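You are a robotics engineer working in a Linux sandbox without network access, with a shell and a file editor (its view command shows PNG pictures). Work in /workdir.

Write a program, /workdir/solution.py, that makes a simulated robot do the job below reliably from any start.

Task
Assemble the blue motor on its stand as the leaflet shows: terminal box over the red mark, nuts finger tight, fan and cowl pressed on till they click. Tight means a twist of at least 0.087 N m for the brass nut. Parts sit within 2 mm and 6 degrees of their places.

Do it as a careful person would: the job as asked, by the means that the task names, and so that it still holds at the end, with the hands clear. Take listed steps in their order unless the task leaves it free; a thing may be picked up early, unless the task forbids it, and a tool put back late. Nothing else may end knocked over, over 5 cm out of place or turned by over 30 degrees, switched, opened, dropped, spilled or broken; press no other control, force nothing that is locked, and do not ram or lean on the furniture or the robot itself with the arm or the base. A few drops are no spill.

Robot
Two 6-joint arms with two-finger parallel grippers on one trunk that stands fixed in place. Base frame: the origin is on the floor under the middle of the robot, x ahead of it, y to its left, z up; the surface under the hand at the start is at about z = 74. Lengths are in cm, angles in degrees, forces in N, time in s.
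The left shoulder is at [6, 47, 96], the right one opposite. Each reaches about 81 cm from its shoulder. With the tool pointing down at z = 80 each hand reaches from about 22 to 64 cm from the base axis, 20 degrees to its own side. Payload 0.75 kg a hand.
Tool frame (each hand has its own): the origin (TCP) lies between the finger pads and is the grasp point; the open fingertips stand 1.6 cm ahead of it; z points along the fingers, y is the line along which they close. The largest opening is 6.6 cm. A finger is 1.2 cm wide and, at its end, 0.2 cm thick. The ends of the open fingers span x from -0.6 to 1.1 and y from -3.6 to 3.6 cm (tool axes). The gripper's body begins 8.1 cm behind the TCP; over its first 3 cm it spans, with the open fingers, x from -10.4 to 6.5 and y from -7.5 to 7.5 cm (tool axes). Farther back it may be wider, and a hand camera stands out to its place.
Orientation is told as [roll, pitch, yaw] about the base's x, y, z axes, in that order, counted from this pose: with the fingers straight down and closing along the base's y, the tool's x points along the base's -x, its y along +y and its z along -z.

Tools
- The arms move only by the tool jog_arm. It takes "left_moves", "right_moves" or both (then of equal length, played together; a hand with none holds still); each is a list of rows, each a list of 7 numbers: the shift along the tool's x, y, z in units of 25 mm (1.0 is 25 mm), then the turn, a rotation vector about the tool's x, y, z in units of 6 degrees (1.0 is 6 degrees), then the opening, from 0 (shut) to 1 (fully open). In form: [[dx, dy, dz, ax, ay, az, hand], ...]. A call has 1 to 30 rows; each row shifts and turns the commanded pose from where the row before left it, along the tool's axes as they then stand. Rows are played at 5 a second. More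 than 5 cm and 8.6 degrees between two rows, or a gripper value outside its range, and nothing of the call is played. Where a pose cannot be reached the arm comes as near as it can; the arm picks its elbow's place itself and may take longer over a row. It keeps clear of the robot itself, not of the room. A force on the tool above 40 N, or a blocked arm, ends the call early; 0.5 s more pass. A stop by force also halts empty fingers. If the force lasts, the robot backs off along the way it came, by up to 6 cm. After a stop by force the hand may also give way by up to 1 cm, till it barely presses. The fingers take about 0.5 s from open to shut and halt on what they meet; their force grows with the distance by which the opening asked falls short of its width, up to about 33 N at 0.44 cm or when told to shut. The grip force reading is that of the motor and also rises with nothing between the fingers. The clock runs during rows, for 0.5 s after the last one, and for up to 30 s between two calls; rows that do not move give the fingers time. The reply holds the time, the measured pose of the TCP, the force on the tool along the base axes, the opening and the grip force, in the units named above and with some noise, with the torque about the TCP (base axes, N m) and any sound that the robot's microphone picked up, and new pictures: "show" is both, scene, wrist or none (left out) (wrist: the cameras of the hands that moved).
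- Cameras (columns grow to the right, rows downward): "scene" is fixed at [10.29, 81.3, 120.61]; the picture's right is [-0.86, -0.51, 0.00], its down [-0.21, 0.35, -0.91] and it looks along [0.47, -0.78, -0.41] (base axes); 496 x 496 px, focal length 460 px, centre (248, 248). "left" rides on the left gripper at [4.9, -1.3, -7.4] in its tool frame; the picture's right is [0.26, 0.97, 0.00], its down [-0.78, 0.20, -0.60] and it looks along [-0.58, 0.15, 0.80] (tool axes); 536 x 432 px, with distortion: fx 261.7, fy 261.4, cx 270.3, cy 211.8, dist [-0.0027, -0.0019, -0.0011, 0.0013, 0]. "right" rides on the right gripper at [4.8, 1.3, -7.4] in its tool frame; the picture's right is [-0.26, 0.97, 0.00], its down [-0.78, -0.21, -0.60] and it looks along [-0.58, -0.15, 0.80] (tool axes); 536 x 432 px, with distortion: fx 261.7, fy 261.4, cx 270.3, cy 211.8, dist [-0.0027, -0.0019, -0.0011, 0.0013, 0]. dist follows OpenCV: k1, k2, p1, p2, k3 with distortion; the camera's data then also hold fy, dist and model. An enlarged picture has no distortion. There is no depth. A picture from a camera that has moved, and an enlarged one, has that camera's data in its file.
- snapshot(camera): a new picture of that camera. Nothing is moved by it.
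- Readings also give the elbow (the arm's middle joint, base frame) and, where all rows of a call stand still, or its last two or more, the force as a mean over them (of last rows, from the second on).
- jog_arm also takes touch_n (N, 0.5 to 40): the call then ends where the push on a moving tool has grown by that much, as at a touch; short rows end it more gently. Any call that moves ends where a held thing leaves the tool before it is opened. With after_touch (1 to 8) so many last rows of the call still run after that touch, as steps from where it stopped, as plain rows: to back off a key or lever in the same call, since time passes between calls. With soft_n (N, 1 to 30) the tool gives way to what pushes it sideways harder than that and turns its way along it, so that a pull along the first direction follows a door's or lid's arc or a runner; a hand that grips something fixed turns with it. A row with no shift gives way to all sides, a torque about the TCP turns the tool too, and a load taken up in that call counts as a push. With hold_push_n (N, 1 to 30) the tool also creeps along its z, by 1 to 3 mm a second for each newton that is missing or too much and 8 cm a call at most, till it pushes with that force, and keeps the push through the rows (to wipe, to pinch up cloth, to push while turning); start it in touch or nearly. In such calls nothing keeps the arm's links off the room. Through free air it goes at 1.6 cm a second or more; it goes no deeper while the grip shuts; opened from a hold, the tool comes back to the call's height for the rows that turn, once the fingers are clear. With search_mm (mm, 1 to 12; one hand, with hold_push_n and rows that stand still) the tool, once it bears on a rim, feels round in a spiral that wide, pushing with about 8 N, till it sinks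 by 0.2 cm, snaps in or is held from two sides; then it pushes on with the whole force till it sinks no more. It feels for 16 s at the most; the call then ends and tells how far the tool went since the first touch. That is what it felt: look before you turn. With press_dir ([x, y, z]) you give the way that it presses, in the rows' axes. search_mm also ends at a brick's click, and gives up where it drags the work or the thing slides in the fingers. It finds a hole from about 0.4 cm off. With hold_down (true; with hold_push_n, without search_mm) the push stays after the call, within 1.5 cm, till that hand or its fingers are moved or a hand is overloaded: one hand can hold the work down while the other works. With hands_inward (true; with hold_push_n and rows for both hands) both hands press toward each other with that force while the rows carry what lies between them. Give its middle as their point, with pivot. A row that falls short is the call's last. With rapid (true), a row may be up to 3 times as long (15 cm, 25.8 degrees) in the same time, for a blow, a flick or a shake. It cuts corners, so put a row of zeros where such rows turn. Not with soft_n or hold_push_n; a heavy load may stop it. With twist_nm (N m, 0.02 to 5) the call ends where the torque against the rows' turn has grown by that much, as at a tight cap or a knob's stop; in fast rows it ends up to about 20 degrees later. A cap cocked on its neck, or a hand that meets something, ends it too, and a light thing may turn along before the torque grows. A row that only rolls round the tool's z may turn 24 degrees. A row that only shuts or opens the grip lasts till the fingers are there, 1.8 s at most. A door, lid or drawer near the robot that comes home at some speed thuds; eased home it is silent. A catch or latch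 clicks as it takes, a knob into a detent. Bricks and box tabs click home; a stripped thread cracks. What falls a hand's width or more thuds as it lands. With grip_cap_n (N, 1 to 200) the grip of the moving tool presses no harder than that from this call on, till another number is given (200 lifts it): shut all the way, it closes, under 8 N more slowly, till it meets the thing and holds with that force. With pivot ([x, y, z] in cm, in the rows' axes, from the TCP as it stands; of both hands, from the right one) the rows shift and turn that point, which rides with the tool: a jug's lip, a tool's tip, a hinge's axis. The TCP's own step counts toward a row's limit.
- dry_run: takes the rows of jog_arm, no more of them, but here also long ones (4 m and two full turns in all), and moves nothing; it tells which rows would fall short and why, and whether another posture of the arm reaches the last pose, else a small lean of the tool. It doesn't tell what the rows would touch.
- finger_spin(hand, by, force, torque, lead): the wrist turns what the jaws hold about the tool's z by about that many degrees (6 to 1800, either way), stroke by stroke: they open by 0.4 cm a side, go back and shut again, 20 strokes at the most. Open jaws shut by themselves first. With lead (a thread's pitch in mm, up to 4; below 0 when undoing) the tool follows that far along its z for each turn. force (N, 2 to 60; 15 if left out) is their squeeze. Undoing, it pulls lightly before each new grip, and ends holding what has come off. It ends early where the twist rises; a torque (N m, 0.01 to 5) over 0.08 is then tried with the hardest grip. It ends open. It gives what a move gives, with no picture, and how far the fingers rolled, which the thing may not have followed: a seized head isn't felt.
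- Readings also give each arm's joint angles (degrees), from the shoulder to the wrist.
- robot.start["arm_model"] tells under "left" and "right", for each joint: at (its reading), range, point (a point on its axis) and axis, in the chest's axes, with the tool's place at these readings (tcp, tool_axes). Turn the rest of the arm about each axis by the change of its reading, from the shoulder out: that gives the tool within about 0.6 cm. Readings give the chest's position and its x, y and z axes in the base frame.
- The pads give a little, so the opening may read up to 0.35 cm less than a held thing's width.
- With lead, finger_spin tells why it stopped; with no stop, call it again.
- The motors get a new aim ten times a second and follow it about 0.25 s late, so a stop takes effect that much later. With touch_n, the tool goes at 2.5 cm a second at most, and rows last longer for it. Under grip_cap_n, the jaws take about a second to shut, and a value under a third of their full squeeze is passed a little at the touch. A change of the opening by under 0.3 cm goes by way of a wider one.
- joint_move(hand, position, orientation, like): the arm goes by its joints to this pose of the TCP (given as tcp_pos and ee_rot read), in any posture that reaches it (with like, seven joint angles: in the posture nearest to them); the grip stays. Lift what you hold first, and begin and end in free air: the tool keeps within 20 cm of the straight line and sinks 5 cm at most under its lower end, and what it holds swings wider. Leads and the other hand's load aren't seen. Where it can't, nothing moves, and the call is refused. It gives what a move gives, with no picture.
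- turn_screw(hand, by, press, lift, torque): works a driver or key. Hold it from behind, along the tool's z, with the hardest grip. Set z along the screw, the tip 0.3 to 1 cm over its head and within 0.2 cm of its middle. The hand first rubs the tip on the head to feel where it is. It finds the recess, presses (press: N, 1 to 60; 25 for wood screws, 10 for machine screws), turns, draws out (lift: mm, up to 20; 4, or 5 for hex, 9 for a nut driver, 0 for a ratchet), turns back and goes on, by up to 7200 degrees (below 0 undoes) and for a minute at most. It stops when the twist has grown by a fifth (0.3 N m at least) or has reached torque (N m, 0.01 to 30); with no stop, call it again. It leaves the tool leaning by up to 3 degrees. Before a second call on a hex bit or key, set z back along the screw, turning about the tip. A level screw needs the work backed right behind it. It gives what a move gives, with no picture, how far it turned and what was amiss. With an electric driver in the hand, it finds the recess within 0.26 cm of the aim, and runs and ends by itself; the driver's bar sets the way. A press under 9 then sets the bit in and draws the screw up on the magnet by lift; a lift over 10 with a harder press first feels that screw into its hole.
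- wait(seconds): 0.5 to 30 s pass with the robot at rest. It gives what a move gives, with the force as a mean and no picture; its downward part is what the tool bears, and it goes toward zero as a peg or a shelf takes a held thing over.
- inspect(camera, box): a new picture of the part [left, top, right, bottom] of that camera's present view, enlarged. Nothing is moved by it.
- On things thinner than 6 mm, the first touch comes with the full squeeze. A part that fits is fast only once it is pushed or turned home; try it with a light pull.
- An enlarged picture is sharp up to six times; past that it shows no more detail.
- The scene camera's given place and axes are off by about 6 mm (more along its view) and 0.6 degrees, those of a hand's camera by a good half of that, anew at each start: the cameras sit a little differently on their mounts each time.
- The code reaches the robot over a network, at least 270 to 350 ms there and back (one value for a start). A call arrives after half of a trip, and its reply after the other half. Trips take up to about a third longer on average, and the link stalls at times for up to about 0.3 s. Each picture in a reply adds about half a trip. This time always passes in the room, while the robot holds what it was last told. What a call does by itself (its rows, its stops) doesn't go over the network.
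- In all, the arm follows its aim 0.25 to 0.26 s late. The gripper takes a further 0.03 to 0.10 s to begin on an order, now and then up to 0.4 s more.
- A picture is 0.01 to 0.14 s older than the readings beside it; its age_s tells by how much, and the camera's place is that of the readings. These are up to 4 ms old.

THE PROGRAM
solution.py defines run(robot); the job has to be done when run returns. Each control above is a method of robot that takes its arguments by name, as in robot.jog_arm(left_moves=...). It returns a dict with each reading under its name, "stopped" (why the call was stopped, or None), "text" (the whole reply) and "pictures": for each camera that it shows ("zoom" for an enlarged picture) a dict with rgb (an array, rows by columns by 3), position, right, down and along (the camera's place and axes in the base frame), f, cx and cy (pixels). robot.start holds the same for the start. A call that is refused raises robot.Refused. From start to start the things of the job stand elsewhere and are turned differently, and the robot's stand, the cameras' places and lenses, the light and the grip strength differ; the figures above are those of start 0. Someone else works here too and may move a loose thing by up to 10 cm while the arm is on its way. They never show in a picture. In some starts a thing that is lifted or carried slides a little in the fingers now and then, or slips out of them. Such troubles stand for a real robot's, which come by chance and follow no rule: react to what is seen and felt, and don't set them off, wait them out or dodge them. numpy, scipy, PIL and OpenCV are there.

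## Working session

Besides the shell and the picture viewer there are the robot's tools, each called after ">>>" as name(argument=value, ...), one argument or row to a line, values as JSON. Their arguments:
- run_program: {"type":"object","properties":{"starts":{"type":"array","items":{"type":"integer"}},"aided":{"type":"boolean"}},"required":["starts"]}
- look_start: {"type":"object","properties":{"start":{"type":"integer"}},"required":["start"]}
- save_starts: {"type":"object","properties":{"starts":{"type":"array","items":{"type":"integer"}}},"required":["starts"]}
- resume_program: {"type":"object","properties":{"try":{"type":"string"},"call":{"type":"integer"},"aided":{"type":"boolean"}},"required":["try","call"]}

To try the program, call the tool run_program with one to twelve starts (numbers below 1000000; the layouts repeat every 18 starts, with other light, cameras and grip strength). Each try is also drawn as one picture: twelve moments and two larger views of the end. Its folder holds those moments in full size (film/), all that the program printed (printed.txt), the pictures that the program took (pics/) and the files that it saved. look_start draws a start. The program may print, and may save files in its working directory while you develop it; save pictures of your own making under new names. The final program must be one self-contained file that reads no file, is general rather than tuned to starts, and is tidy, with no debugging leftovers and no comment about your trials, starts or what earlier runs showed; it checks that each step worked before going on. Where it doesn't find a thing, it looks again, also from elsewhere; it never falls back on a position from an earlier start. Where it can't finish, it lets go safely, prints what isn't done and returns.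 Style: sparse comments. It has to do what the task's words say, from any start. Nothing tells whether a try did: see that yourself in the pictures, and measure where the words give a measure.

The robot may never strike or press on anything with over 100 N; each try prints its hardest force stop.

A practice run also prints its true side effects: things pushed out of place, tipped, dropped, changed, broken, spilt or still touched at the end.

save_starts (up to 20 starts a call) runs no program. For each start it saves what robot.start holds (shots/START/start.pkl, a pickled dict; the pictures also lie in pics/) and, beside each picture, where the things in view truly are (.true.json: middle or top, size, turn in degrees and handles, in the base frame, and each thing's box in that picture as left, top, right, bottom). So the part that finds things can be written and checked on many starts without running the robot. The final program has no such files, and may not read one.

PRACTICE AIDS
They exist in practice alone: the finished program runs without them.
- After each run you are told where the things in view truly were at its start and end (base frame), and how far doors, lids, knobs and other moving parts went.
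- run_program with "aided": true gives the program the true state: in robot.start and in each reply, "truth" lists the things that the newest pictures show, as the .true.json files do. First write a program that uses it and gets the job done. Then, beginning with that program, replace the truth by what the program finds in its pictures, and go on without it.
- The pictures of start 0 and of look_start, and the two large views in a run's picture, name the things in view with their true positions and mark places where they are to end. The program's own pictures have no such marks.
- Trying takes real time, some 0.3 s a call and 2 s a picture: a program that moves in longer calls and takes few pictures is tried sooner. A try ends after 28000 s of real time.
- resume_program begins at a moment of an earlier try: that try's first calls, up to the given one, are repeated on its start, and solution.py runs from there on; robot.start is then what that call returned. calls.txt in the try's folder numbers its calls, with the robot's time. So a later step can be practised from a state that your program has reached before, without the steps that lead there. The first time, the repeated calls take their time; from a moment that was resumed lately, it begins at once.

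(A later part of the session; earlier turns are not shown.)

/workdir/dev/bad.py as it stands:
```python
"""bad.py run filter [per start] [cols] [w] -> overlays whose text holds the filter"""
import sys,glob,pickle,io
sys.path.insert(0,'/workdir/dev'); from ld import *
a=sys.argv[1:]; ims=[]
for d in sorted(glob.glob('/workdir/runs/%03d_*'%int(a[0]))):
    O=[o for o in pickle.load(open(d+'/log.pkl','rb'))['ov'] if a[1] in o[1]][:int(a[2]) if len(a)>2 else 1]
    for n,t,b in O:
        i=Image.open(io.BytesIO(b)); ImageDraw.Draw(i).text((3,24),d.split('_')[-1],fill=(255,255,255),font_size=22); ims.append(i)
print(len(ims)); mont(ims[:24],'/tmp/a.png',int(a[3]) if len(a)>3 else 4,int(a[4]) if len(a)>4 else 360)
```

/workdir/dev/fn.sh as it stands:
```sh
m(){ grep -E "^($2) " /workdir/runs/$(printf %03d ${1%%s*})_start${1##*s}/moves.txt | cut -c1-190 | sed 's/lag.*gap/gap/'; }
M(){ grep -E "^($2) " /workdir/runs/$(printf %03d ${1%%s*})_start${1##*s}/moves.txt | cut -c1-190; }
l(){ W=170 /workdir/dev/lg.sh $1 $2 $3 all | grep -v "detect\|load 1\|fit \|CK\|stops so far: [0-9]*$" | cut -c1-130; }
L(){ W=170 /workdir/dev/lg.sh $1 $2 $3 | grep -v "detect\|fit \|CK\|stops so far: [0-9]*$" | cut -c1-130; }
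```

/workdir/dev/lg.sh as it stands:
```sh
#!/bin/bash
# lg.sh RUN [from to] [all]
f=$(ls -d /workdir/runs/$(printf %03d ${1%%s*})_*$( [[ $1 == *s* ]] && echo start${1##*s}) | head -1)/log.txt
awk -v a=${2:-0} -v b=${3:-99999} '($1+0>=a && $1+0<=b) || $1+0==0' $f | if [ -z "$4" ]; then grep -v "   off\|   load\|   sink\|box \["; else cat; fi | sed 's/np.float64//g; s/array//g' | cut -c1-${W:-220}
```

```bash
cd /workdir && . dev/fn.sh; grep -n "stroke\|TROUBLE" runs/052_start83/log.txt | cut -c1-100; W=220 dev/lg.sh 52s83 860 935 all | grep -v "fit \|CK" | cut -c1-190 | tail -48
```

```text
898:517 stroke left 0 300
999:611 stroke left 0 300
1105:705 stroke left 0 300
1232:811 stroke left 15 108
1278:910 TROUBLE a nut is not tight
1280:910 stroke left 15 108
1307:936 TROUBLE a nut is not tight
1309:936 stroke left 15 108
1337:963 TROUBLE a nut is not tight
1339:963 stroke left 15 108
1368:989 TROUBLE a nut is not tight
1370:989 stroke left 15 108
1387:1002 TROUBLE a nut is not tight
860    turned 1224.31 54.00 [0.1  0.04 0.1 ] [-0.05 -0.14  0.15] 1.12 1.12 [ 0.05 -0.18  0.08] [-12.7   9.   -0.6]
864    turned 1116.07 54.00 [-0.02 -0.08 -0.08] [-0.06 -0.09 -0.05] 1.12 1.12 [-0.04 -0.25  0.06] [-11.5   8.9   0.3]
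868    turned 1008.01 54.00 [-0.06  0.11 -0.13] [-0.08 -0.01 -0.06] 1.12 1.12 [-0.03 -0.24  0.08] [-10.7   5.9   0.7]
872    turned 899.95 54.00 [ 0.01 -0.03  0.17] [-0.08 -0.16  0.19] 1.12 1.12 [-0.03 -0.24  0.05] [-12.6   7.2  -2.5]
876    turned 791.89 54.00 [0.05 0.03 0.02] [-0.02 -0.18  0.06] 1.12 1.12 [ 0.06 -0.2   0.07] [-10.7   7.9  -0.7]
880    turned 683.99 54.00 [-0.13  0.06 -0.02] [-0.01  0.06  0.02] 1.12 1.12 [-0.06 -0.18  0.07] [-8.5  5.6 -2.1]
884    turned 575.91 54.00 [ 0.02 -0.12  0.03] [-0.05 -0.17  0.06] 1.12 1.12 [ 0.   -0.22  0.04] [-11.5   7.6  -0.8]
888    turned 468.00 54.00 [ 0.1   0.   -0.01] [-0.03 -0.16 -0.  ] 1.12 1.12 [ 0.06 -0.08  0.28] [-8.8  5.8 -0.7]
892   ! jog_arm stopped in row 3 (left hand): the torque grew by the amount asked; the commanded pose is now the measured one
892    turned 361.29 54.00 [0.05 0.01 0.02] [ 0.11 -0.03  0.02] 1.22 1.22 [-0.15 -0.07 -0.05] [-8.7  7.6 -5.3]
893    snug 0.18 [0.15 0.15 0.18] 1.25
894    snug 0.15 [0.15 0.08 0.15] 1.25
895    snug 0.10 [0.04 0.07 0.1 ] 1.25
896    snug 0.11 [0.21 0.11 0.11] 1.25
897    snug 0.09 [0.23 0.13 0.09] 1.25
898    snug 0.07 [0.17 0.07 0.07] 1.25
899    snug 0.07 [0.18 0.1  0.07] 1.25
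900    snug -0.00 [ 0.15  0.11 -0.01] 1.22
901    snug -0.01 [ 0.15  0.08 -0.02] 1.19
902    snug -0.06 [ 0.17  0.07 -0.06] 1.16
910 TROUBLE a nut is not tight
910 stroke left 15 108
913 NUT 0.98 0.98 [ 0.02 -0.    0.08] 0.24
913    off [ 0.05  0.14 -2.34] [-0.19 -0.17  0.04] -1.00
914    off [ 0.02  0.1  -1.13] [0.1  0.22 0.22] 1.20
915    off [ 0.06 -0.01 -0.44] [0.09 0.22 0.25] 2.20
916    off [-0.   -0.04 -0.02] [0.14 0.28 0.28] 2.20
919   ! jog_arm stopped in row 3 (left hand): the torque grew by the amount asked; the commanded pose is now the measured one
919    turned 277.55 54.00 [0.01 0.03 0.17] [ 0.05 -0.    0.16] 1.22 1.22 [-0.21 -0.05 -0.01] [-7.2  7.5 -5.1]
920    snug 0.15 [0.05 0.01 0.15] 1.25
921    snug 0.19 [0.18 0.14 0.19] 1.25
922    snug 0.12 [ 0.02 -0.13  0.12] 1.25
923    snug 0.15 [0.15 0.1  0.15] 1.25
924    snug 0.10 [0.21 0.1  0.1 ] 1.25
925    snug 0.10 [0.12 0.1  0.09] 1.25
926    snug 0.03 [0.14 0.11 0.03] 1.25
927    snug 0.02 [0.19 0.09 0.01] 1.22
928    snug -0.05 [-0.08 -0.23 -0.05] 1.19
```

```bash
cd /workdir && . dev/fn.sh; W=220 dev/lg.sh 52s83 811 850 all | grep -v "fit \|CK\| off " | cut -c1-170 | head -12; M 52s83 "88[5-9]|89[0-4]|90[2-9]|910"; W=220 dev/lg.sh 52s83 936 1003 all | grep "NUT\|turned\|snug\|TROU" | cut -c1-120 | awk '/snug/{printf "%s/%s ",$3,$NF; next}{print}'
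```

```text
811 stroke left 15 108
814 NUT 0.98 0.98 [-0.01 -0.03  0.63] 4.63
820    turned 2263.64 12.83 [0.07 0.21 0.2 ] [-0.1  -0.04  0.23] 1.12 1.12 [-0.03 -0.28  0.04] [-8.2  5.8 -4.2]
824    turned 2196.66 54.00 [ 0.18 -0.14  0.08] [-0.11 -0.28  0.18] 1.12 1.12 [ 0.28  0.11 -0.03] [2.5 0.8 9.6]
828    turned 2088.46 54.00 [-0.15  0.1  -0.07] [-0.07  0.12 -0.02] 1.12 1.12 [-0.03 -0.26  0.07] [-8.6  5.5 -1.4]
832    turned 1980.51 54.00 [ 0.01 -0.14  0.  ] [-0.03 -0.1   0.07] 1.12 1.12 [ 0.04 -0.21  0.06] [-12.7   8.7  -0.3]
836    turned 1872.67 54.00 [-0.09  0.23  0.11] [-0.01  0.11  0.15] 1.12 1.12 [ 0.09 -0.03  0.04] [-4.1  1.9 -1.1]
840    turned 1764.51 54.00 [ 0.09 -0.12 -0.05] [-0.05 -0.22 -0.01] 1.12 1.12 [-0.02 -0.26  0.03] [-13.9   9.3  -0.9]
844    turned 1656.47 54.00 [-0.01 -0.05  0.02] [-0.05 -0.09  0.08] 1.12 1.12 [ 0.05 -0.06  0.05] [-10.5   6.5  -1.5]
848    turned 1548.61 54.00 [-0.11  0.06 -0.18] [-0.02 -0.01 -0.14] 1.12 1.12 [ 0.01 -0.21  0.03] [-7.6  4.6  0.2]
885 l rows 1 tcp [53.48  9.52 87.63] lag [ 0.04 -0.29 -1.37  0.27  0.75 -0.06] q [ 33.  53.  41.  15.  78. -59.] gap 2.11 F [-3.  2.  1.] M [ 0.06 -0.02  0.  ] 
886 l rows 7 tcp [53.19  9.34 87.76] lag [ 0.14  0.2  -2.06 -0.41  0.97  0.26] q [ 42.  53.  42. -11.  78.  61.] gap 2.11 F [-9.  9. -1.] M [-0.16 -0.11 -0.06] 
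887 l rows 1 tcp [53.23  9.39 87.77] lag [ 0.08  0.2  -2.08 -0.05  0.95 -0.26] q [ 42.  53.  42. -11.  78.  61.] gap 1.12 F [-7.  6. -0.] M [-0.09 -0.13 -0.02] 
888 l rows 8 tcp [53.38  9.56 87.74] lag [ 0.02  0.09 -1.87  0.17  0.68 -1.28] q [ 33.  53.  41.  15.  79. -58.] gap 1.12 F [-9.  6. -1.] M [ 0.06 -0.08  0.28] 
889 l rows 1 tcp [53.38  9.57 87.73] lag [ 0.04  0.06 -1.84  0.12  0.64 -0.96] q [ 33.  53.  41.  15.  79. -58.] gap 2.11 F [ 6. -4.  1.] M [ 0.15  0.1  -0.04] 
890 l rows 7 tcp [53.23  9.33 87.72] lag [ 0.01  0.24 -2.24 -0.06  1.09 -0.16] q [ 42.  53.  42. -11.  78.  61.] gap 2.11 F [-8.  7. -1.] M [-0.13 -0.03  0.03] 
891 l rows 1 tcp [53.24  9.35 87.72] lag [ 0.02  0.24 -2.23 -0.05  1.06 -0.25] q [ 42.  53.  42. -11.  78.  61.] gap 1.22 F [-6.  6.  0.] M [-0.09 -0.1  -0.02] 
892 l rows 15 tcp [53.18  9.38 87.72] lag [ 0. -0.  0. -0. -0.  0.] q [ 42.  52.  43. -10.  77.  58.] gap 1.22 F [-9.  8. -5.] M [-0.15 -0.07 -0.05] stopped in row 3 (left hand): the torque 
893 l rows 3 tcp [53.22  9.37 87.7 ] lag [-0.18 -0.39  0.65  0.6  -0.52 -1.24] q [ 42.  51.  44. -10.  76.  55.] gap 1.25 F [ 5. -5.  5.] M [0.15 0.15 0.18] 
894 l rows 3 tcp [53.25  9.37 87.7 ] lag [-0.11 -0.6   1.09  0.45 -0.88 -1.23] q [ 42.  51.  45. -10.  75.  52.] gap 1.25 F [ 6. -6.  6.] M [0.15 0.08 0.15] 
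902 l rows 3 tcp [53.4   9.39 87.62] lag [ 0.01 -0.43  0.7   0.42 -0.2   0.06] q [39. 48. 51. -4. 68. 20.] gap 1.16 F [ 7. -5.  3.] M [ 0.17  0.07 -0.06] 
903 l rows 1 tcp [53.34  9.45 87.5 ] lag [ 0.   -0.42  0.49  0.46 -0.2  -0.46] q [39. 48. 51. -4. 68. 20.] gap 2.08 F [ 7. -5.  1.] M [ 0.12  0.15 -0.04] 
904 l rows 2 tcp [53.56  9.19 88.94] lag [-0.14 -1.25 -0.03  0.26  0.12 -0.11] q [39. 46. 53. -3. 66. 19.] gap 2.08 F [ 11. -10.  -0.] M [0.15 0.07 0.03] 
905 l rows 8 tcp [53.33  9.35 88.42] lag [-0.09 -1.14  0.5   0.22 -0.46 -0.02] q [39. 45. 55. -3. 65. 19.] gap 2.08 F [11. -8. -0.] M [ 0.1   0.12 -0.02] 
906 l rows 1 tcp [53.37  9.39 88.45] lag [-0.08 -1.09  0.46  0.36 -0.41 -0.36] q [39. 45. 55. -3. 65. 20.] gap 0.00 F [ 5. -4. -1.] M [0.09 0.12 0.  ] 
907 l rows 1 tcp [53.32  9.44 88.38] lag [-0.07 -1.1   0.38  0.37 -0.52 -0.28] q [39. 45. 55. -3. 65. 20.] gap 2.11 F [ 3. -3. -2.] M [0.07 0.13 0.03] 
908 l rows 4 tcp [53.5   9.34 93.62] lag [-0.19 -1.08 -0.91  0.59  0.48 -0.92] q [39. 43. 50. -3. 71. 20.] gap 2.11 F [ 2. -1. -4.] M [-0.15 -0.12 -0.02] 
910 l rows 5 tcp [53.04  9.48 89.85] lag [-0.18 -0.25 -0.64  0.08  0.14  0.02] q [39. 45. 53. -0. 68. 10.] gap 2.11 F [ 1. -0.  2.] M [0.15 0.1  0.03] 
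936 TROUBLE a nut is not tight
939 NUT 0.98 0.98 [ 0.02 -0.01  0.1 ] -1.52
945    turned 362.32 54.00 [ 0.   -0.04  0.08] [ 0.06 -0.03  0.07] 1.19 1.22 [-0.11 -0.05  0.01] [-8.3  6.2 -4.5]
0.19/1.22 0.18/1.25 0.19/1.25 0.18/1.25 0.10/1.25 0.07/1.25 0.07/1.25 0.00/1.25 -0.03/1.22 -0.03/1.22 963 TROUBLE a nut is not tight
966 NUT 0.97 0.98 [0.01 0.   0.1 ] 55.07
972    turned 362.67 54.00 [ 0.   -0.03 -0.  ] [-0.02 -0.02 -0.01] 1.19 1.19 [-0.2  -0.07  0.07] [-7.9  6.7 -4.4]
0.21/1.19 0.18/1.22 0.16/1.25 0.18/1.25 0.17/1.25 0.11/1.25 0.08/1.25 0.08/1.25 0.02/1.25 0.01/1.22 -0.05/1.19 989 TROUBLE a nut is not tight
991 NUT 0.99 0.98 [ 0.   -0.    0.09] -7.00
1002 TROUBLE a nut is not tight
```

```bash
cd /workdir && for s in 74 76 77 78 79 81 83 84 89; do echo "== $s"; grep "stroke\|turned\|snug\|TROUBLE a nut" runs/052_start$s/log.txt | awk '/stroke /{printf "\n%s lean %s str %s: ",$1,$4,$5; next} /snug/{if(t){printf "[left %s gap %s] ",t,g; t=""}; printf "%s/%s ",$3,$NF; next} /turned/{t=int($3); s=$0; gsub(/\[[^\]]*\]/,"",s); split(s,a," "); g=a[5]">"a[6]; next} /TROUBLE/{printf "NOT TIGHT"}' | sed 's/0\././g' | cut -c1-330; done
```

```text
== 74

509 lean 0 str 300: [left 309 gap 1.25>1.13] .25/1.13 .19/1.16 .19/1.17 .13/1.19 .16/1.21 
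593 lean 0 str 300: [left 127 gap 1.21>1.13] .20/1.14 .19/1.16 .16/1.19 .17/1.21 
685 lean 0 str 300: [left 522 gap 1.12>1.12] .17/1.13 .18/1.13 .19/1.14 .23/1.16 .22/1.17 .16/1.20 
765 lean 15 str 108: [left 355 gap 1.22>1.24] .17/1.25 .14/1.27 .16/1.27 .13/1.28 .11/1.27 .07/1.27 .06/1.24 .01/1.22 -.02/1.18 NOT TIGHT
863 lean 15 str 108: [left 86 gap 1.23>1.25] .18/1.25 .13/1.27 .04/1.28 .05/1.28 .05/1.27 NOT TIGHT
885 lean 15 str 108: [left 166 gap 1.22>1.25] .17/1.25 .15/1.27 .16/1.27 .09/1.28 .15/1.28 .05/1.27 .05/1.25 .00/1.24 [left 135 gap 1.22>1.12] .15/1.12 .23/1.14 .16/1.16 .12/1.19 .11/1.21 .10/1.23 .09/1.25 .03/.00 [left 89 gap 1.27>.00] -.03/.00 [left 57 gap 1.11>.00] .00/.00 [left 27 gap 1.27>.00] -.01/.00 [left -11 gap 1.16>.0
947 lean 15 str 108: [left 149 gap 1.16>1.18] .23/1.20 .20/1.22 .19/1.24 
== 76

575 lean 0 str 300: [left 319 gap 1.23>1.13] .17/1.12 .21/1.14 .26/1.17 
651 lean 0 str 300: [left 164 gap 1.20>1.12] .19/1.13 .19/1.14 .27/1.16 .23/1.20 
737 lean 0 str 300: [left 380 gap 1.26>1.13] .22/1.13 .28/1.14 .20/1.17 .22/1.20 
815 lean 0 str 300: [left 422 gap 1.12>1.12] .13/1.13 .20/1.13 .23/1.14 .25/1.14 .24/1.18 
== 77

558 lean 9 str 120: [left 310 gap 1.12>1.12] .14/1.12 .16/1.15 .15/1.15 .20/1.15 .19/1.18 .10/1.18 .14/1.22 
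680 lean 12 str 116: [left 59 gap 1.28>1.12] .19/1.15 .22/1.15 .16/1.22 
806 lean 0 str 300: [left 400 gap 1.28>1.12] .20/1.12 .19/1.15 .21/1.18 .20/1.22 
884 lean 36 str 108: [left 190 gap 1.25>1.12] .08/1.15 .11/1.15 .05/1.18 .08/1.22 .12/1.25 .15/1.25 
== 78

496 lean 0 str 300: [left 384 gap 1.26>1.12] .24/1.12 .26/1.14 .30/1.16 
574 lean 0 str 300: [left 210 gap 1.24>1.12] .27/1.12 .24/1.16 .25/1.18 
651 lean 0 str 300: [left 546 gap 1.12>1.12] .25/1.12 .24/1.16 .24/1.18 .21/1.20 
734 lean 15 str 108: [left 346 gap 1.14>1.16] .27/1.16 .22/1.20 .16/1.22 
== 79

586 lean 6 str 120: [left 54 gap 1.11>1.11] .22/1.14 .23/1.14 .25/1.14 .18/1.17 .21/1.20 
704 lean 6 str 108: [left 314 gap 1.26>1.14] .25/1.14 .21/1.17 .22/1.20 .21/1.20 .17/1.23 
834 lean 0 str 300: [left 464 gap 1.26>1.11] .20/1.11 .20/1.11 .18/1.14 .13/1.17 .18/1.17 .13/1.17 .10/1.14 .12/.48 [left 404 gap 1.26>1.14] .26/1.14 .25/1.14 .20/1.17 .21/1.20 .25/1.23 
940 lean 33 str 108: [left 315 gap 1.23>1.11] .11/1.11 .08/1.14 .06/1.14 .12/1.17 .17/1.20 
== 81

607 lean 3 str 180: [left 232 gap 1.13>1.13] .19/1.13 .16/1.15 .23/1.15 .14/1.18 .18/1.20 
715 lean 6 str 120: [left 135 gap 1.13>1.13] .16/1.13 .14/1.13 .14/1.13 .18/1.13 .18/1.13 .19/1.13 .21/1.15 .19/1.20 
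845 lean 0 str 300: [left 570 gap 1.13>1.13] .14/1.13 .24/1.13 .26/1.15 .24/1.15 .23/1.18 .19/1.20 
940 lean 24 str 108: [left 339 gap 1.22>1.13] .28/1.15 .19/1.18 .22/1.20 .15/1.22 
== 83

517 lean 0 str 300: [left 364 gap 1.25>1.25] .20/1.25 .15/1.25 .13/1.25 .14/1.25 .08/1.25 .05/1.25 .08/1.25 .02/1.22 -.04/1.19 -.02/1.16 [left 327 gap 1.16>1.12] .19/1.12 .30/1.16 
611 lean 0 str 300: [left 305 gap 1.12>1.12] .13/1.12 .11/1.12 .17/1.12 .15/1.12 .19/1.12 .29/1.12 .22/1.12 .23/1.12 .32/1.12 .24/1.16 
705 lean 0 str 300: [left 557 gap 1.12>1.12] .18/1.12 .24/1.12 .25/1.16 
811 lean 15 str 108: [left 361 gap 1.22>1.22] .18/1.25 .15/1.25 .10/1.25 .11/1.25 .09/1.25 .07/1.25 .07/1.25 -.00/1.22 -.01/1.19 -.06/1.16 NOT TIGHT
910 lean 15 str 108: [left 277 gap 1.22>1.22] .15/1.25 .19/1.25 .12/1.25 .15/1.25 .10/1.25 .10/1.25 .03/1.25 .02/1.22 -.05/1.19 NOT TIGHT
936 lean 15 str 108: [left 362 gap 1.19>1.22] .19/1.22 .18/1.25 .19/1.25 .18/1.25 .10/1.25 .07/1.25 .07/1.25 .00/1.25 -.03/1.22 -.03/1.22 NOT TIGHT
963 lean 15 str 108: [left 362 gap 1.19>1.19] .21/1.19 .18/1.22 .16/1.25 .18/1.25 .17/1.25 .11/1.25 .08/1.25 .08/1.25 .02/1.25 .01/1.22 -.05/1.19 NOT TIGHT
989 lean 15 str 108: NOT TIGHT
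== 84

534 lean 6 str 120: [left 229 gap 1.09>1.09] .14/1.09 .20/1.13 .20/1.13 .22/1.13 .23/1.13 .23/1.13 .23/1.17 
666 lean 9 str 120: NOT TIGHT
711 lean 9 str 120: [left 85 gap 1.09>1.09] .15/1.09 .13/1.09 .12/1.09 .17/1.09 .17/1.13 .20/1.13 .19/1.13 .27/1.13 
839 lean 0 str 300: [left 398 gap 1.09>1.09] .24/1.13 .23/1.13 .21/1.13 .31/1.13 
== 89

476 lean 0 str 300: [left 441 gap 1.12>1.12] .14/1.12 .26/1.12 .26/1.12 .27/1.12 .28/1.12 .26/1.16 
556 lean 0 str 300: [left 304 gap 1.26>1.12] .21/1.12 .33/1.16 
633 lean 0 str 300: [left 390 gap 1.22>1.12] .20/1.12 .28/1.12 .30/1.16 
```

```bash
cd /workdir && . dev/fn.sh; M 52s83 "80[6-9]|81[0-2]|69[6-9]|70[0-4]" | cut -c1-150; echo; M 52s74 "90[3-9]|91[0-9]|92[0-6]" | cut -c1-170;  W=220 dev/lg.sh 52s74 885 926 all | grep "NUT\|turned" | cut -c1-120
```

```text
696 l rows 3 tcp [46.31 16.65 88.17] lag [ 0.35 -1.72 -0.17 -0.23 -0.05  0.24] q [36. 34. 75.  2. 71.  8.] gap 1.12 F [ 5. -4. -2.] M [-0.02 -0.14 -0.
697 l rows 3 tcp [46.3  16.63 88.15] lag [ 0.36 -1.4   0.15 -0.22 -0.59  0.23] q [36. 33. 75.  2. 71.  8.] gap 1.12 F [ 8. -6.  2.] M [ 0.13  0.18 -0.
698 l rows 3 tcp [46.31 16.61 88.16] lag [ 0.4  -0.89  0.09 -0.24 -0.54  0.28] q [36. 33. 76.  2. 70.  8.] gap 1.12 F [ 6. -4.  6.] M [ 0.15  0.17 -0.
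699 l rows 3 tcp [46.31 16.61 88.16] lag [ 0.41 -0.6   0.1  -0.2  -0.54  0.28] q [36. 33. 76.  2. 70.  8.] gap 1.12 F [ 4. -2.  8.] M [0.21 0.2  0.03]
700 l rows 16 tcp [45.86 16.61 88.1 ] lag [ 0.08 -0.16 -0.56 -0.26 -0.33 -0.13] q [  36.   34.   74.    4.   74. -113.] gap 1.12 F [-5.  4.  5.] M [ 0
701 l rows 2 tcp [45.85 16.61 88.1 ] lag [-0.1  -0.25 -0.91 -0.15  0.04 -0.21] q [  36.   34.   74.    4.   74. -113.] gap 1.12 F [-7.  4.  1.] M [-0.
702 l rows 4 tcp [45.81 16.59 88.16] lag [-0.2  -2.26 -1.19  0.02  0.55 -0.44] q [  36.   34.   74.    4.   74. -113.] gap 1.12 F [ -2.   1. -15.] M [
703 l rows 2 tcp [45.8  16.65 88.11] lag [-0.15 -1.53 -0.7   0.31  0.34 -0.38] q [  36.   34.   74.    4.   73. -113.] gap 1.12 F [ 8. -7.  0.] M [ 0.
704 l rows 1 tcp [45.75 16.57 88.11] lag [-0.16 -1.49 -0.77  0.03  0.45 -0.21] q [  36.   34.   74.    4.   73. -113.] gap 1.82 F [ 4. -3. -2.] M [ 0.
806 l rows 6 tcp [53.45  9.19 88.04] lag [-0.12 -0.18 -0.5   0.43 -0.41 -0.57] q [ 36.  56.  34.   9.  84. -49.] gap 1.12 F [-15.  12.   4.] M [-0.03 
807 l rows 2 tcp [53.44  9.2  88.05] lag [-0.06 -0.27 -0.84  0.08 -0.05 -0.08] q [ 35.  56.  34.   9.  84. -49.] gap 1.12 F [-11.   8.   3.] M [-0.06 
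808 l rows 4 tcp [53.43  9.2  88.05] lag [-0.12 -0.36 -1.63  0.21  0.79 -0.13] q [ 36.  56.  33.   9.  84. -49.] gap 1.12 F [-6.  4. -0.] M [-0.1  -0.
809 l rows 2 tcp [53.44  9.21 88.05] lag [-0.1  -2.49  0.24  0.2  -0.55 -0.22] q [ 35.  56.  33.   9.  84. -49.] gap 1.12 F [12. -9.  0.] M [ 0.18  0.
810 l rows 1 tcp [53.47  9.18 88.07] lag [-0.08 -2.46  0.2   0.12 -0.39 -0.09] q [ 35.  56.  33.   9.  84. -49.] gap 1.82 F [12. -9.  0.] M [ 0.17  0.
811 l rows 7 tcp [53.52  9.19 90.34] lag [-0.03 -0.35 -1.16  0.08  0.38  0.14] q [ 35.  57.  27.   9.  89. -48.] gap 1.82 F [-12.   8.  -1.] M [-0.14 
812 l rows 3 tcp [53.43  9.28 92.53] lag [-0.08 -0.92 -2.65  0.16  1.11 -0.02] q [ 35.  55.  27.   9.  90. -48.] gap 1.82 F [11. -6. -0.] M [ 0.07  0.

903 l rows 1 tcp [52.94  9.07 87.07] lag [-0.19 -0.64  0.11  0.42 -0.06 -0.52] q [41. 47. 54. -9. 65. 25.] gap 2.15 F [ 8. -7.  1.] M [0.17 0.08 0.04] 
904 l rows 2 tcp [53.6   8.96 88.96] lag [-0.06  0.34 -0.13  0.36 -0.   -0.14] q [ 41.  47.  50. -10.  67.  25.] gap 2.15 F [-8.  7. -1.] M [-0.13 -0.09 -0.01] 
905 l rows 8 tcp [53.22  9.06 87.89] lag [ 0.04 -0.39  0.61  0.38 -0.57 -0.04] q [ 42.  47.  52. -10.  66.  26.] gap 2.15 F [ 5. -4.  2.] M [0.07 0.18 0.05] 
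906 l rows 1 tcp [53.21  9.05 87.89] lag [ 0.03 -0.38  0.58  0.36 -0.54  0.14] q [ 42.  47.  52. -10.  66.  26.] gap 1.22 F [ 1. -1.  0.] M [-0.12 -0.12 -0.07] 
907 l rows 11 tcp [53.06  9.17 87.9 ] lag [ 0. -0.  0. -0. -0.  0.] q [40. 46. 54. -4. 64.  3.] gap 1.12 F [-4.  4.  1.] M [-0.2  -0.09 -0.05] stopped in row 5 (left hand
908 l rows 3 tcp [53.08  9.16 87.89] lag [-0.06 -0.19  0.35  0.21 -0.33 -1.49] q [40. 46. 54. -3. 64.  1.] gap 1.12 F [ 2. -3.  1.] M [0.12 0.13 0.15] 
909 l rows 3 tcp [53.1   9.15 87.89] lag [-0.2  -0.2   0.33  0.7  -0.22 -2.23] q [39. 46. 55. -2. 64. -3.] gap 1.14 F [ 6. -5.  5.] M [0.14 0.18 0.23] 
910 l rows 3 tcp [53.12  9.14 87.89] lag [-0.08 -0.28  0.45  0.3  -0.3  -1.37] q [39. 46. 55. -1. 64. -8.] gap 1.16 F [ 2. -2.  0.] M [0.16 0.12 0.16] 
911 l rows 3 tcp [53.12  9.12 87.89] lag [-0.21 -0.25  0.36  0.67 -0.15 -1.65] q [ 39.  46.  55.   0.  64. -12.] gap 1.19 F [ 5. -4.  0.] M [0.15 0.11 0.12] 
912 l rows 3 tcp [53.12  9.1  87.9 ] lag [-0.2  -0.2   0.23  0.52  0.03 -1.57] q [ 38.  46.  55.   1.  64. -16.] gap 1.21 F [ 1. -0.  0.] M [ 0.04 -0.06  0.11] 
913 l rows 3 tcp [53.14  9.08 87.9 ] lag [-0.16 -0.08 -0.05  0.36  0.39 -1.28] q [ 38.  46.  55.   3.  64. -21.] gap 1.23 F [ 5. -5.  0.] M [0.11 0.08 0.1 ] 
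914 l rows 3 tcp [53.14  9.07 87.92] lag [-0.16  0.1  -0.42  0.31  0.83 -1.15] q [ 38.  46.  55.   4.  64. -25.] gap 1.25 F [ 0. -1.  0.] M [-0.03 -0.19  0.09] 
915 l rows 3 tcp [53.09  9.1  88.37] lag [ 0. -0.  0. -0.  0. -0.] q [ 37.  46.  54.   5.  65. -29.] gap 0.00 F [-7.  5.  1.] M [-0.05  0.02  0.03] stopped in row 3 (left
916 l rows 1 tcp [53.09  9.09 88.38] lag [ 0.01  0.02 -0.03 -0.05  0.05  0.02] q [ 37.  46.  54.   5.  65. -29.] gap 2.10 F [-2.  2. -0.] M [ 0.   -0.03  0.02] 
917 l rows 5 tcp [53.11  8.8  88.92] lag [ 0.1   0.65 -0.43 -0.36  0.25  0.26] q [ 43.  48.  49. -12.  70.  41.] gap 2.10 F [-9.  9. -0.] M [-0.19 -0.07 -0.02] 
918 l rows 8 tcp [53.09  8.82 88.06] lag [-0.14  0.62  0.09 -0.32 -0.03  0.23] q [ 43.  48.  50. -12.  68.  41.] gap 2.10 F [ 1. -1.  3.] M [0.08 0.15 0.03] 
919 l rows 1 tcp [53.33  9.13 87.95] lag [ 0.15  0.55 -0.01 -0.03  0.07 -0.32] q [ 42.  48.  50. -13.  68.  42.] gap 1.27 F [ 1. -1.  4.] M [0.12 0.23 0.09] 
920 l rows 13 tcp [52.86  8.94 88.72] lag [ 0. -0.  0.  0. -0.  0.] q [41. 45. 56. -5. 63.  9.] gap 0.00 F [-5.  4. -1.] M [-0.17 -0.11 -0.01] stopped in row 6 (left hand
921 l rows 3 tcp [52.88  8.67 88.94] lag [-0.29 -0.21  0.75  0.3  -0.34 -0.01] q [40. 45. 55. -4. 63.  5.] gap 0.00 F [-1.  0. -0.] M [ 0.16  0.1  -0.03] 
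922 l rows 1 tcp [52.88  8.67 88.94] lag [-0.28 -0.21  0.75  0.29 -0.34  0.  ] q [40. 45. 55. -4. 63.  5.] gap 2.10 F [ 1. -1. -0.] M [-0.01 -0.02  0.01] 
923 l rows 2 tcp [52.87  9.06 88.71] lag [-0.3   0.39  0.65  0.32 -0.61 -0.3 ] q [40. 45. 55. -4. 64.  4.] gap 2.10 F [-8.  6.  0.] M [-0.13 -0.16  0.01] 
924 l rows 6 tcp [53.3   8.93 87.92] lag [-0.29  0.04  1.62  0.35 -1.07 -0.08] q [40. 46. 54. -4. 64.  4.] gap 2.10 F [ 2. -2.  2.] M [0.14 0.13 0.02] 
925 l rows 1 tcp [53.33  8.97 87.9 ] lag [-0.19  0.04  1.59  0.17 -1.03  0.28] q [40. 46. 54. -4. 64.  3.] gap 1.11 F [ 1. -1.  3.] M [ 0.18  0.09 -0.03] 
926 l rows 9 tcp [53.33  8.94 88.86] lag [ 0.  0. -0. -0.  0.  0.] q [ 38.  46.  52.   4.  66. -27.] gap 0.00 F [ 5. -4.  1.] M [ 0.04  0.17 -0.02] stopped in row 5 (left
888 NUT 0.99 0.98 [ 0.01 -0.01  0.05] 59.16
894    turned 166.23 54.00 [0.13 0.05 0.19] [ 0.11 -0.01  0.16] 1.22 1.25 [-0.16 -0.06  0.02] [-6.1  7.6 -3.3]
907    turned 135.56 23.32 [-0.53  0.09 -1.22] [ 0.05 -0.12 -0.16] 1.22 1.12 [-0.2  -0.09 -0.05] [-4.4  4.1  0.9]
920    turned 89.10 36.87 [-0.03  0.25 -1.18] [ 0.22  0.13 -0.98] 1.27 0.00 [-0.17 -0.11 -0.01] [-4.6  3.9 -0.8]
926    turned 57.14 4.90 [ 0.23 -0.   -0.97] [-0.24  0.15 -1.12] 1.11 0.00 [ 0.04  0.17 -0.02] [ 5.2 -4.   0.8]
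```

```bash
cd /workdir && . dev/fn.sh; l 52s84 643 690 | grep -v "load 0\|NOT SEEN" | cut -c1-120 | head -50; M 52s84 "65[7-9]|66[0-8]" | cut -c1-170; grep -h " pull " runs/05[12]_start*/log.txt | awk '{gsub(/[\[\]]/," "); printf "%s/%s ", $3,$6}'
```

```text
643    off [ 0.07 -0.04 -0.66] [-0.32  0.09 -0.19] 2.30
644    off [-0.01 -0.03 -0.4 ] [-0.23  0.19 -0.18] 2.00
645    off [-0.06  0.   -0.03] [-0.14  0.31 -0.25] 2.50
646    off [-0.07  0.04 -0.24] [-0.06  0.44 -0.25] 2.50
647    off [ 0.11 -0.1   0.33] [-0.3   0.16 -0.32] 3.60
648    off [ 0.1  -0.13 -0.68] [-0.17  0.19 -0.43] -2.80
649    off [-0.13 -0.11 -0.78] [ 0.22  0.69 -0.41] -0.10
650    off [ 0.09 -0.   -0.03] [ 0.03  0.35 -0.29] -0.40
651    off [ 0.08  0.   -0.05] [ 0.07  0.42 -0.29] -1.50
652    off [-0.03  0.01 -0.1 ] [ 0.26  0.57 -0.28] -0.90
652    sink [-0.02  0.02 -0.64] [-2.5  1.3 -0.9]
653    sink [-0.05  0.07 -0.41] [10.6 -7.1  1.1]
654    sink [-0.08  0.09 -0.39] [ 9.1 -7.2  1.5]
655    sink [-0.1   0.11 -0.34] [11.7 -7.9  4.3]
656    sink [-0.08  0.09 -0.34] [12.3 -9.3  4.2]
657    sink [-0.07  0.08 -0.33] [11.2 -8.3  5.8]
658    sink [-0.05  0.07 -0.34] [ 8.6 -7.1  7.3]
659    sink [-0.05  0.07 -0.34] [ 8.5 -6.7  6.9]
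660    sink [-0.06  0.07 -0.34] [ 7.7 -6.5  8.7]
663 pull 0.01 [-5.7  3.9 -0.6]
666 stroke left 9 120
670 NUT 0.22 0.15 [ 0.02 -0.   -0.16] 0.41
673 NUT 0.18 0.04 [ 0.01 -0.02 -0.12] 3.28
673 TROUBLE a nut is not seen on its rod
674 plan nut 2.73 left 8.00 [-3.68 -3.68  7.38]
678    off [ 0.02 -0.07 -1.95] [ 0.32  0.17 -0.37] 3.40
679    off [ 0.03 -0.09 -0.8 ] [ 0.29  0.01 -0.58] 2.40
680    off [ 0.19 -0.   -0.25] [-0.07 -0.44 -0.51] 2.90
681    off [ 0.04  0.08 -0.03] [-0.1  -0.51 -0.53] 2.60
682 gap 1.09 for 1.20
684 taken [-0.03  0.01 -0.05 -0.02 -0.34  0.28] [-0.6 -0.5 -4.9]
684 bring 1.14 180
686    off [-0.02  0.2  -0.85] [-0.13 -0.03  0.34] 3.40
687    off [ 0.03  0.12 -0.12] [-0.22 -0.26  0.41] 1.50
688    off [ 0.    0.14 -0.85] [-0.24 -0.1   0.32] 1.50
689    off [-0.01 -0.09 -0.38] [-0.14 -0.03  0.31] 3.20
690    off [ 0.1  -0.07  0.21] [-0.3  -0.15  0.33] 3.40
657 l rows 3 tcp [53.73 11.78 88.  ] lag [ 0.07 -1.1   0.27 -0.03 -0.3   0.12] q [36. 48. 49.  0. 74.  9.] gap 1.09 F [11. -8.  6.] M [0.15 0.15 0.  ] 
658 l rows 3 tcp [53.71 11.79 88.01] lag [ 0.04 -0.98  0.38 -0.02 -0.42  0.18] q [36. 48. 50.  0. 73.  9.] gap 1.09 F [ 9. -7.  7.] M [0.22 0.17 0.  ] 
659 l rows 3 tcp [53.7  11.8  88.01] lag [-0.01 -0.73  0.2   0.03 -0.21  0.13] q [36. 48. 50.  0. 73.  9.] gap 1.09 F [ 8. -7.  7.] M [0.22 0.17 0.  ] 
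660 l rows 3 tcp [53.71 11.8  88.01] lag [-0.02 -0.64  0.38 -0.04 -0.35  0.14] q [36. 47. 50.  0. 73.  9.] gap 1.09 F [ 8. -6.  9.] M [0.2  0.15 0.  ] 
661 l rows 11 tcp [53.41 11.51 88.02] lag [-0.17  0.2  -1.23 -0.14  0.52 -0.26] q [ 33.  56.  35.  11.  87. -75.] gap 1.09 F [-13.   8.   4.] M [ 0.01 -0.2   0.11] 
662 l rows 2 tcp [53.46 11.5  88.03] lag [-0.04 -0.47 -0.46  0.05 -0.18 -0.19] q [ 33.  56.  34.  12.  87. -75.] gap 1.09 F [-13.   9.   0.] M [ 0.03 -0.21  0.07] 
663 l rows 4 tcp [53.46 11.51 88.04] lag [-0.08 -0.77 -0.82  0.16  0.18  0.37] q [ 33.  56.  33.  12.  88. -75.] gap 1.09 F [-6.  4. -1.] M [-0.09 -0.22  0.05] 
664 l rows 2 tcp [53.55 11.57 88.02] lag [ 0.03 -2.79  0.79  0.1  -0.88  0.06] q [ 33.  56.  34.  12.  88. -75.] gap 1.09 F [ 6. -4. -2.] M [ 0.   -0.08  0.01] 
665 l rows 1 tcp [53.59 11.6  87.98] lag [ 0.07 -2.72  0.58  0.13 -0.66  0.11] q [ 33.  56.  34.  12.  88. -75.] gap 1.79 F [14. -9. -0.] M [ 0.05  0.21 -0.06] 
666 l rows 7 tcp [53.65 11.72 90.17] lag [ 0.06 -0.23 -1.54  0.09  0.53  0.23] q [ 33.  57.  28.  12.  92. -74.] gap 1.79 F [-14.   9.  -1.] M [-0.08 -0.23  0.03] 
667 l rows 3 tcp [53.46 11.89 91.96] lag [-0.07 -1.53 -2.48  0.24  1.12  0.58] q [ 33.  55.  28.  12.  94. -74.] gap 1.79 F [-0.  1. -4.] M [-0.08 -0.2   0.08] 
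0.01/-4.2 0.01/-3.8 0.29/-13.9 0.31/-13.7 0.60/-3.9 0.65/-4.5 1.13/-3. 0.71/-2.9 0.61/-3.9 0.86/-3.9 0.65/-3.8 0.74/-2.9 0.65/-4. 0.66/-3.9 0.56/-4.6 0.91/-2.6 0.69/-3. 0.53/-3.3 0.83/-2.4 0.66/-3.9 0.72/-3.6 0.65/-3.6 0.66/-3.8 0.79/-4.6 0.82/-2.1 0.71/-3.3 0.82/-3. 0.70/-3.3 0.62/-4.7 0.65/-3.6 0.93/-3.7 0.01/-5.9 -0.01/-0.9 0.13/-13. 0.00/-3.5 0.01/-1.7 0.13/-16.3 -0.00/-11.4 0.28/-12.3 0.07/-17.9 0.00/-3.6 0.03/-16.6 0.01/-0.5 0.01/-3.2 -0.02/-6.9 0.02/-4.9 0.02/-4.2 0.16/-15.7 0.07/-10.6 0.55/-10.2 0.33/-1.7 -0.00/-1.5 0.23/-0.5 0.11/-13.6 0.33/-11.9 0.16/-15.3 0.01/-3. 0.09/-12.6 0.18/-11. 0.11/-17.1 0.15/-11.1 0.01/-5.5 0.01/-4.7 0.02/-15.2 0.01/-2.6 0.18/-12.8 0.13/-11.2 0.10/-16.3 0.02/-3.4 0.01/-3.9 0.01/-3.7 0.04/-13.4 0.01/-3.8 0.01/-4.4 0.01/-3.2 0.04/-12.8 0.01/-3.6 0.10/-13.3 0.31/-11.7 0.06/-14.6 0.32/-1.4 0.00/-0.5 0.01/-4.2 0.01/-0.6 0.01/-3. 0.02/-13.4 0.01/-10.1 0.10/-11.4 0.17/-17.3 
```

```bash
cd /workdir && . dev/fn.sh; W=200 dev/lg.sh 52s89 676 712 all | grep -v "CK\|detect" | cut -c1-150 | head -40; python dev/bad.py 52 "NOT SEEN" 1 6 200 | tail -12
```

```text
680   fit left end sh 0.68/0.21 stand 0.74/0.12 stator 0.64/0.13 nut 0.29/1.00 washer 0.85/0.44 d [-0.  0. -0.  0. -0.  0.]
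680   fit left nut 0.94/1.00 d [-0.02 -0.    0.06  0.   -0.23 -1.7 ]
680   fit left nut 0.94/1.00 d [ -0.02  -0.     0.06   0.06  -0.2  -21.32]
680   fit left nut 0.94/1.00 d [-0.02 -0.    0.06 -0.01 -0.23 18.05]
680   fit left nut 0.92/1.00 d [-0.03 -0.01 -0.2   0.04 -0.25 -1.63]
680   fit left nut 0.94/1.00 d [ -0.03  -0.01  -0.2    0.09  -0.22 -21.24]
680   fit left nut 0.93/1.00 d [-0.03 -0.01 -0.2   0.03 -0.25 18.15]
680   fit left nut 0.34/1.00 d [ 0.04 -0.02  0.1   0.1   0.2  -8.47]
680   fit left nut 0.31/1.00 d [  0.01   0.03   0.13  -0.06   0.13 -18.04]
680   fit left nut 0.35/1.00 d [ 0.05 -0.03  0.09  0.04  0.2   9.74]
680 NUT 0.94 0.98 [0.02 0.   0.06] -1.32
681 plan nut 4.30 left 12.00 [-3.68  3.68  7.38]
684   fit left nut 0.94/1.00 d [-0.17 -0.02  0.01 -0.08 -0.    0.55]
684   fit left nut 0.62/1.00 d [-0.51 -0.32  0.01  0.07  0.09 -0.23]
684 TROUBLE the nut is no longer where it was
688   fit left nut 0.93/1.00 d [ 0.01  0.01  0.    0.01 -0.05  0.64]
688   fit left nut 0.71/1.00 d [-0.01  0.01  0.01 -0.01  0.05  0.28]
688 FOUND nut [36.24 35.48 75.  ] 0.93
688 plan nut 4.31 left 12.00 [-3.68  3.68  7.38]
690   fit left nut 0.95/1.00 d [-0.13  0.01  0.01 -0.08 -0.02  0.84]
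690   fit left nut 0.65/1.00 d [-0.58 -0.32  0.01  0.08  0.06  0.32]
690 TROUBLE the nut is no longer where it was
694   fit left nut 0.93/1.00 d [ 0.01 -0.    0.   -0.01 -0.05  0.34]
694   fit left nut 0.73/1.00 d [-0.01 -0.    0.01 -0.    0.06 -0.11]
694 FOUND nut [36.27 35.47 75.  ] 0.93
694 plan nut 4.31 left 12.00 [-3.68  3.68  7.38]
696   fit left nut 0.95/1.00 d [-0.18  0.03  0.01 -0.07  0.02  0.72]
696   fit left nut 0.64/1.00 d [-0.64 -0.3   0.01  0.08  0.11  0.03]
696 TROUBLE the nut is no longer where it was
700   fit left nut 0.94/1.00 d [ 0.01  0.    0.    0.   -0.04  0.61]
700   fit left nut 0.71/1.00 d [-0.01  0.    0.01  0.01  0.06  0.19]
700 FOUND nut [36.26 35.49 75.  ] 0.94
700 plan nut 4.31 left 12.00 [-3.68  3.68  7.38]
702   fit left nut 0.94/1.00 d [-0.13 -0.01  0.01 -0.07 -0.01  0.91]
702   fit left nut 0.62/1.00 d [-0.59 -0.34  0.01  0.08  0.08  0.24]
702 TROUBLE the nut is no longer where it was
706   fit left nut 0.93/1.00 d [ 0.    0.01  0.   -0.   -0.04  0.7 ]
706   fit left nut 0.71/1.00 d [-0.01  0.    0.01 -0.03  0.05 -0.01]
706 FOUND nut [36.29 35.48 75.  ] 0.93
706 plan nut 4.31 left 12.00 [-3.68  3.68  7.38]
6
```

```bash
cd /workdir && grep -h "NOT SEEN" runs/052_start*/log.txt | cut -c1-80 | head; cat dev/t50.py; sed -n 1,200p src/b_parts.py | grep -n -i "brass\|^NUT\|^WASHER\|def spot\|def paint" 
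```

```text
exec(open('/workdir/dev/off.py').read())
for name,n in (('051_start55',861),('051_start59',767),('051_start61',789),('051_start68',698),('051_start69',448),('051_start69',836)):
    R=Run(name)
    if n not in R.V: continue
    w=R.world(n); v=R.view(w,n)
    h,wd=v.rgb.shape[:2]
    c=v.rgb[h//2-90:h//2+90,wd//2-90:wd//2+90].reshape(-1,3).astype(int)
    c=c[np.argsort(-c.sum(1))[:1500]]
    print(name,n,np.percentile(c,[10,50,90],axis=0).round().tolist(), 'median',np.median(v.rgb.reshape(-1,3),0))
79:    return s.paint('brass', 1.02, 0.44)
92:    return s.paint('brass', 0.47, 1.14)
156:WASHER = Kind('washer', washer_shape(), [(0, 0, 0.7, 0, 0.2)], 0, (TRAY_TOP + 0.9, *SMALL_LEVELS), least_match=0.74)
157:NUT = Kind('nut', nut_shape(), [(0, 0, 0.69, 0, 1.1)], 60, SMALL_LEVELS, lying=0.6, least_match=0.74)
```

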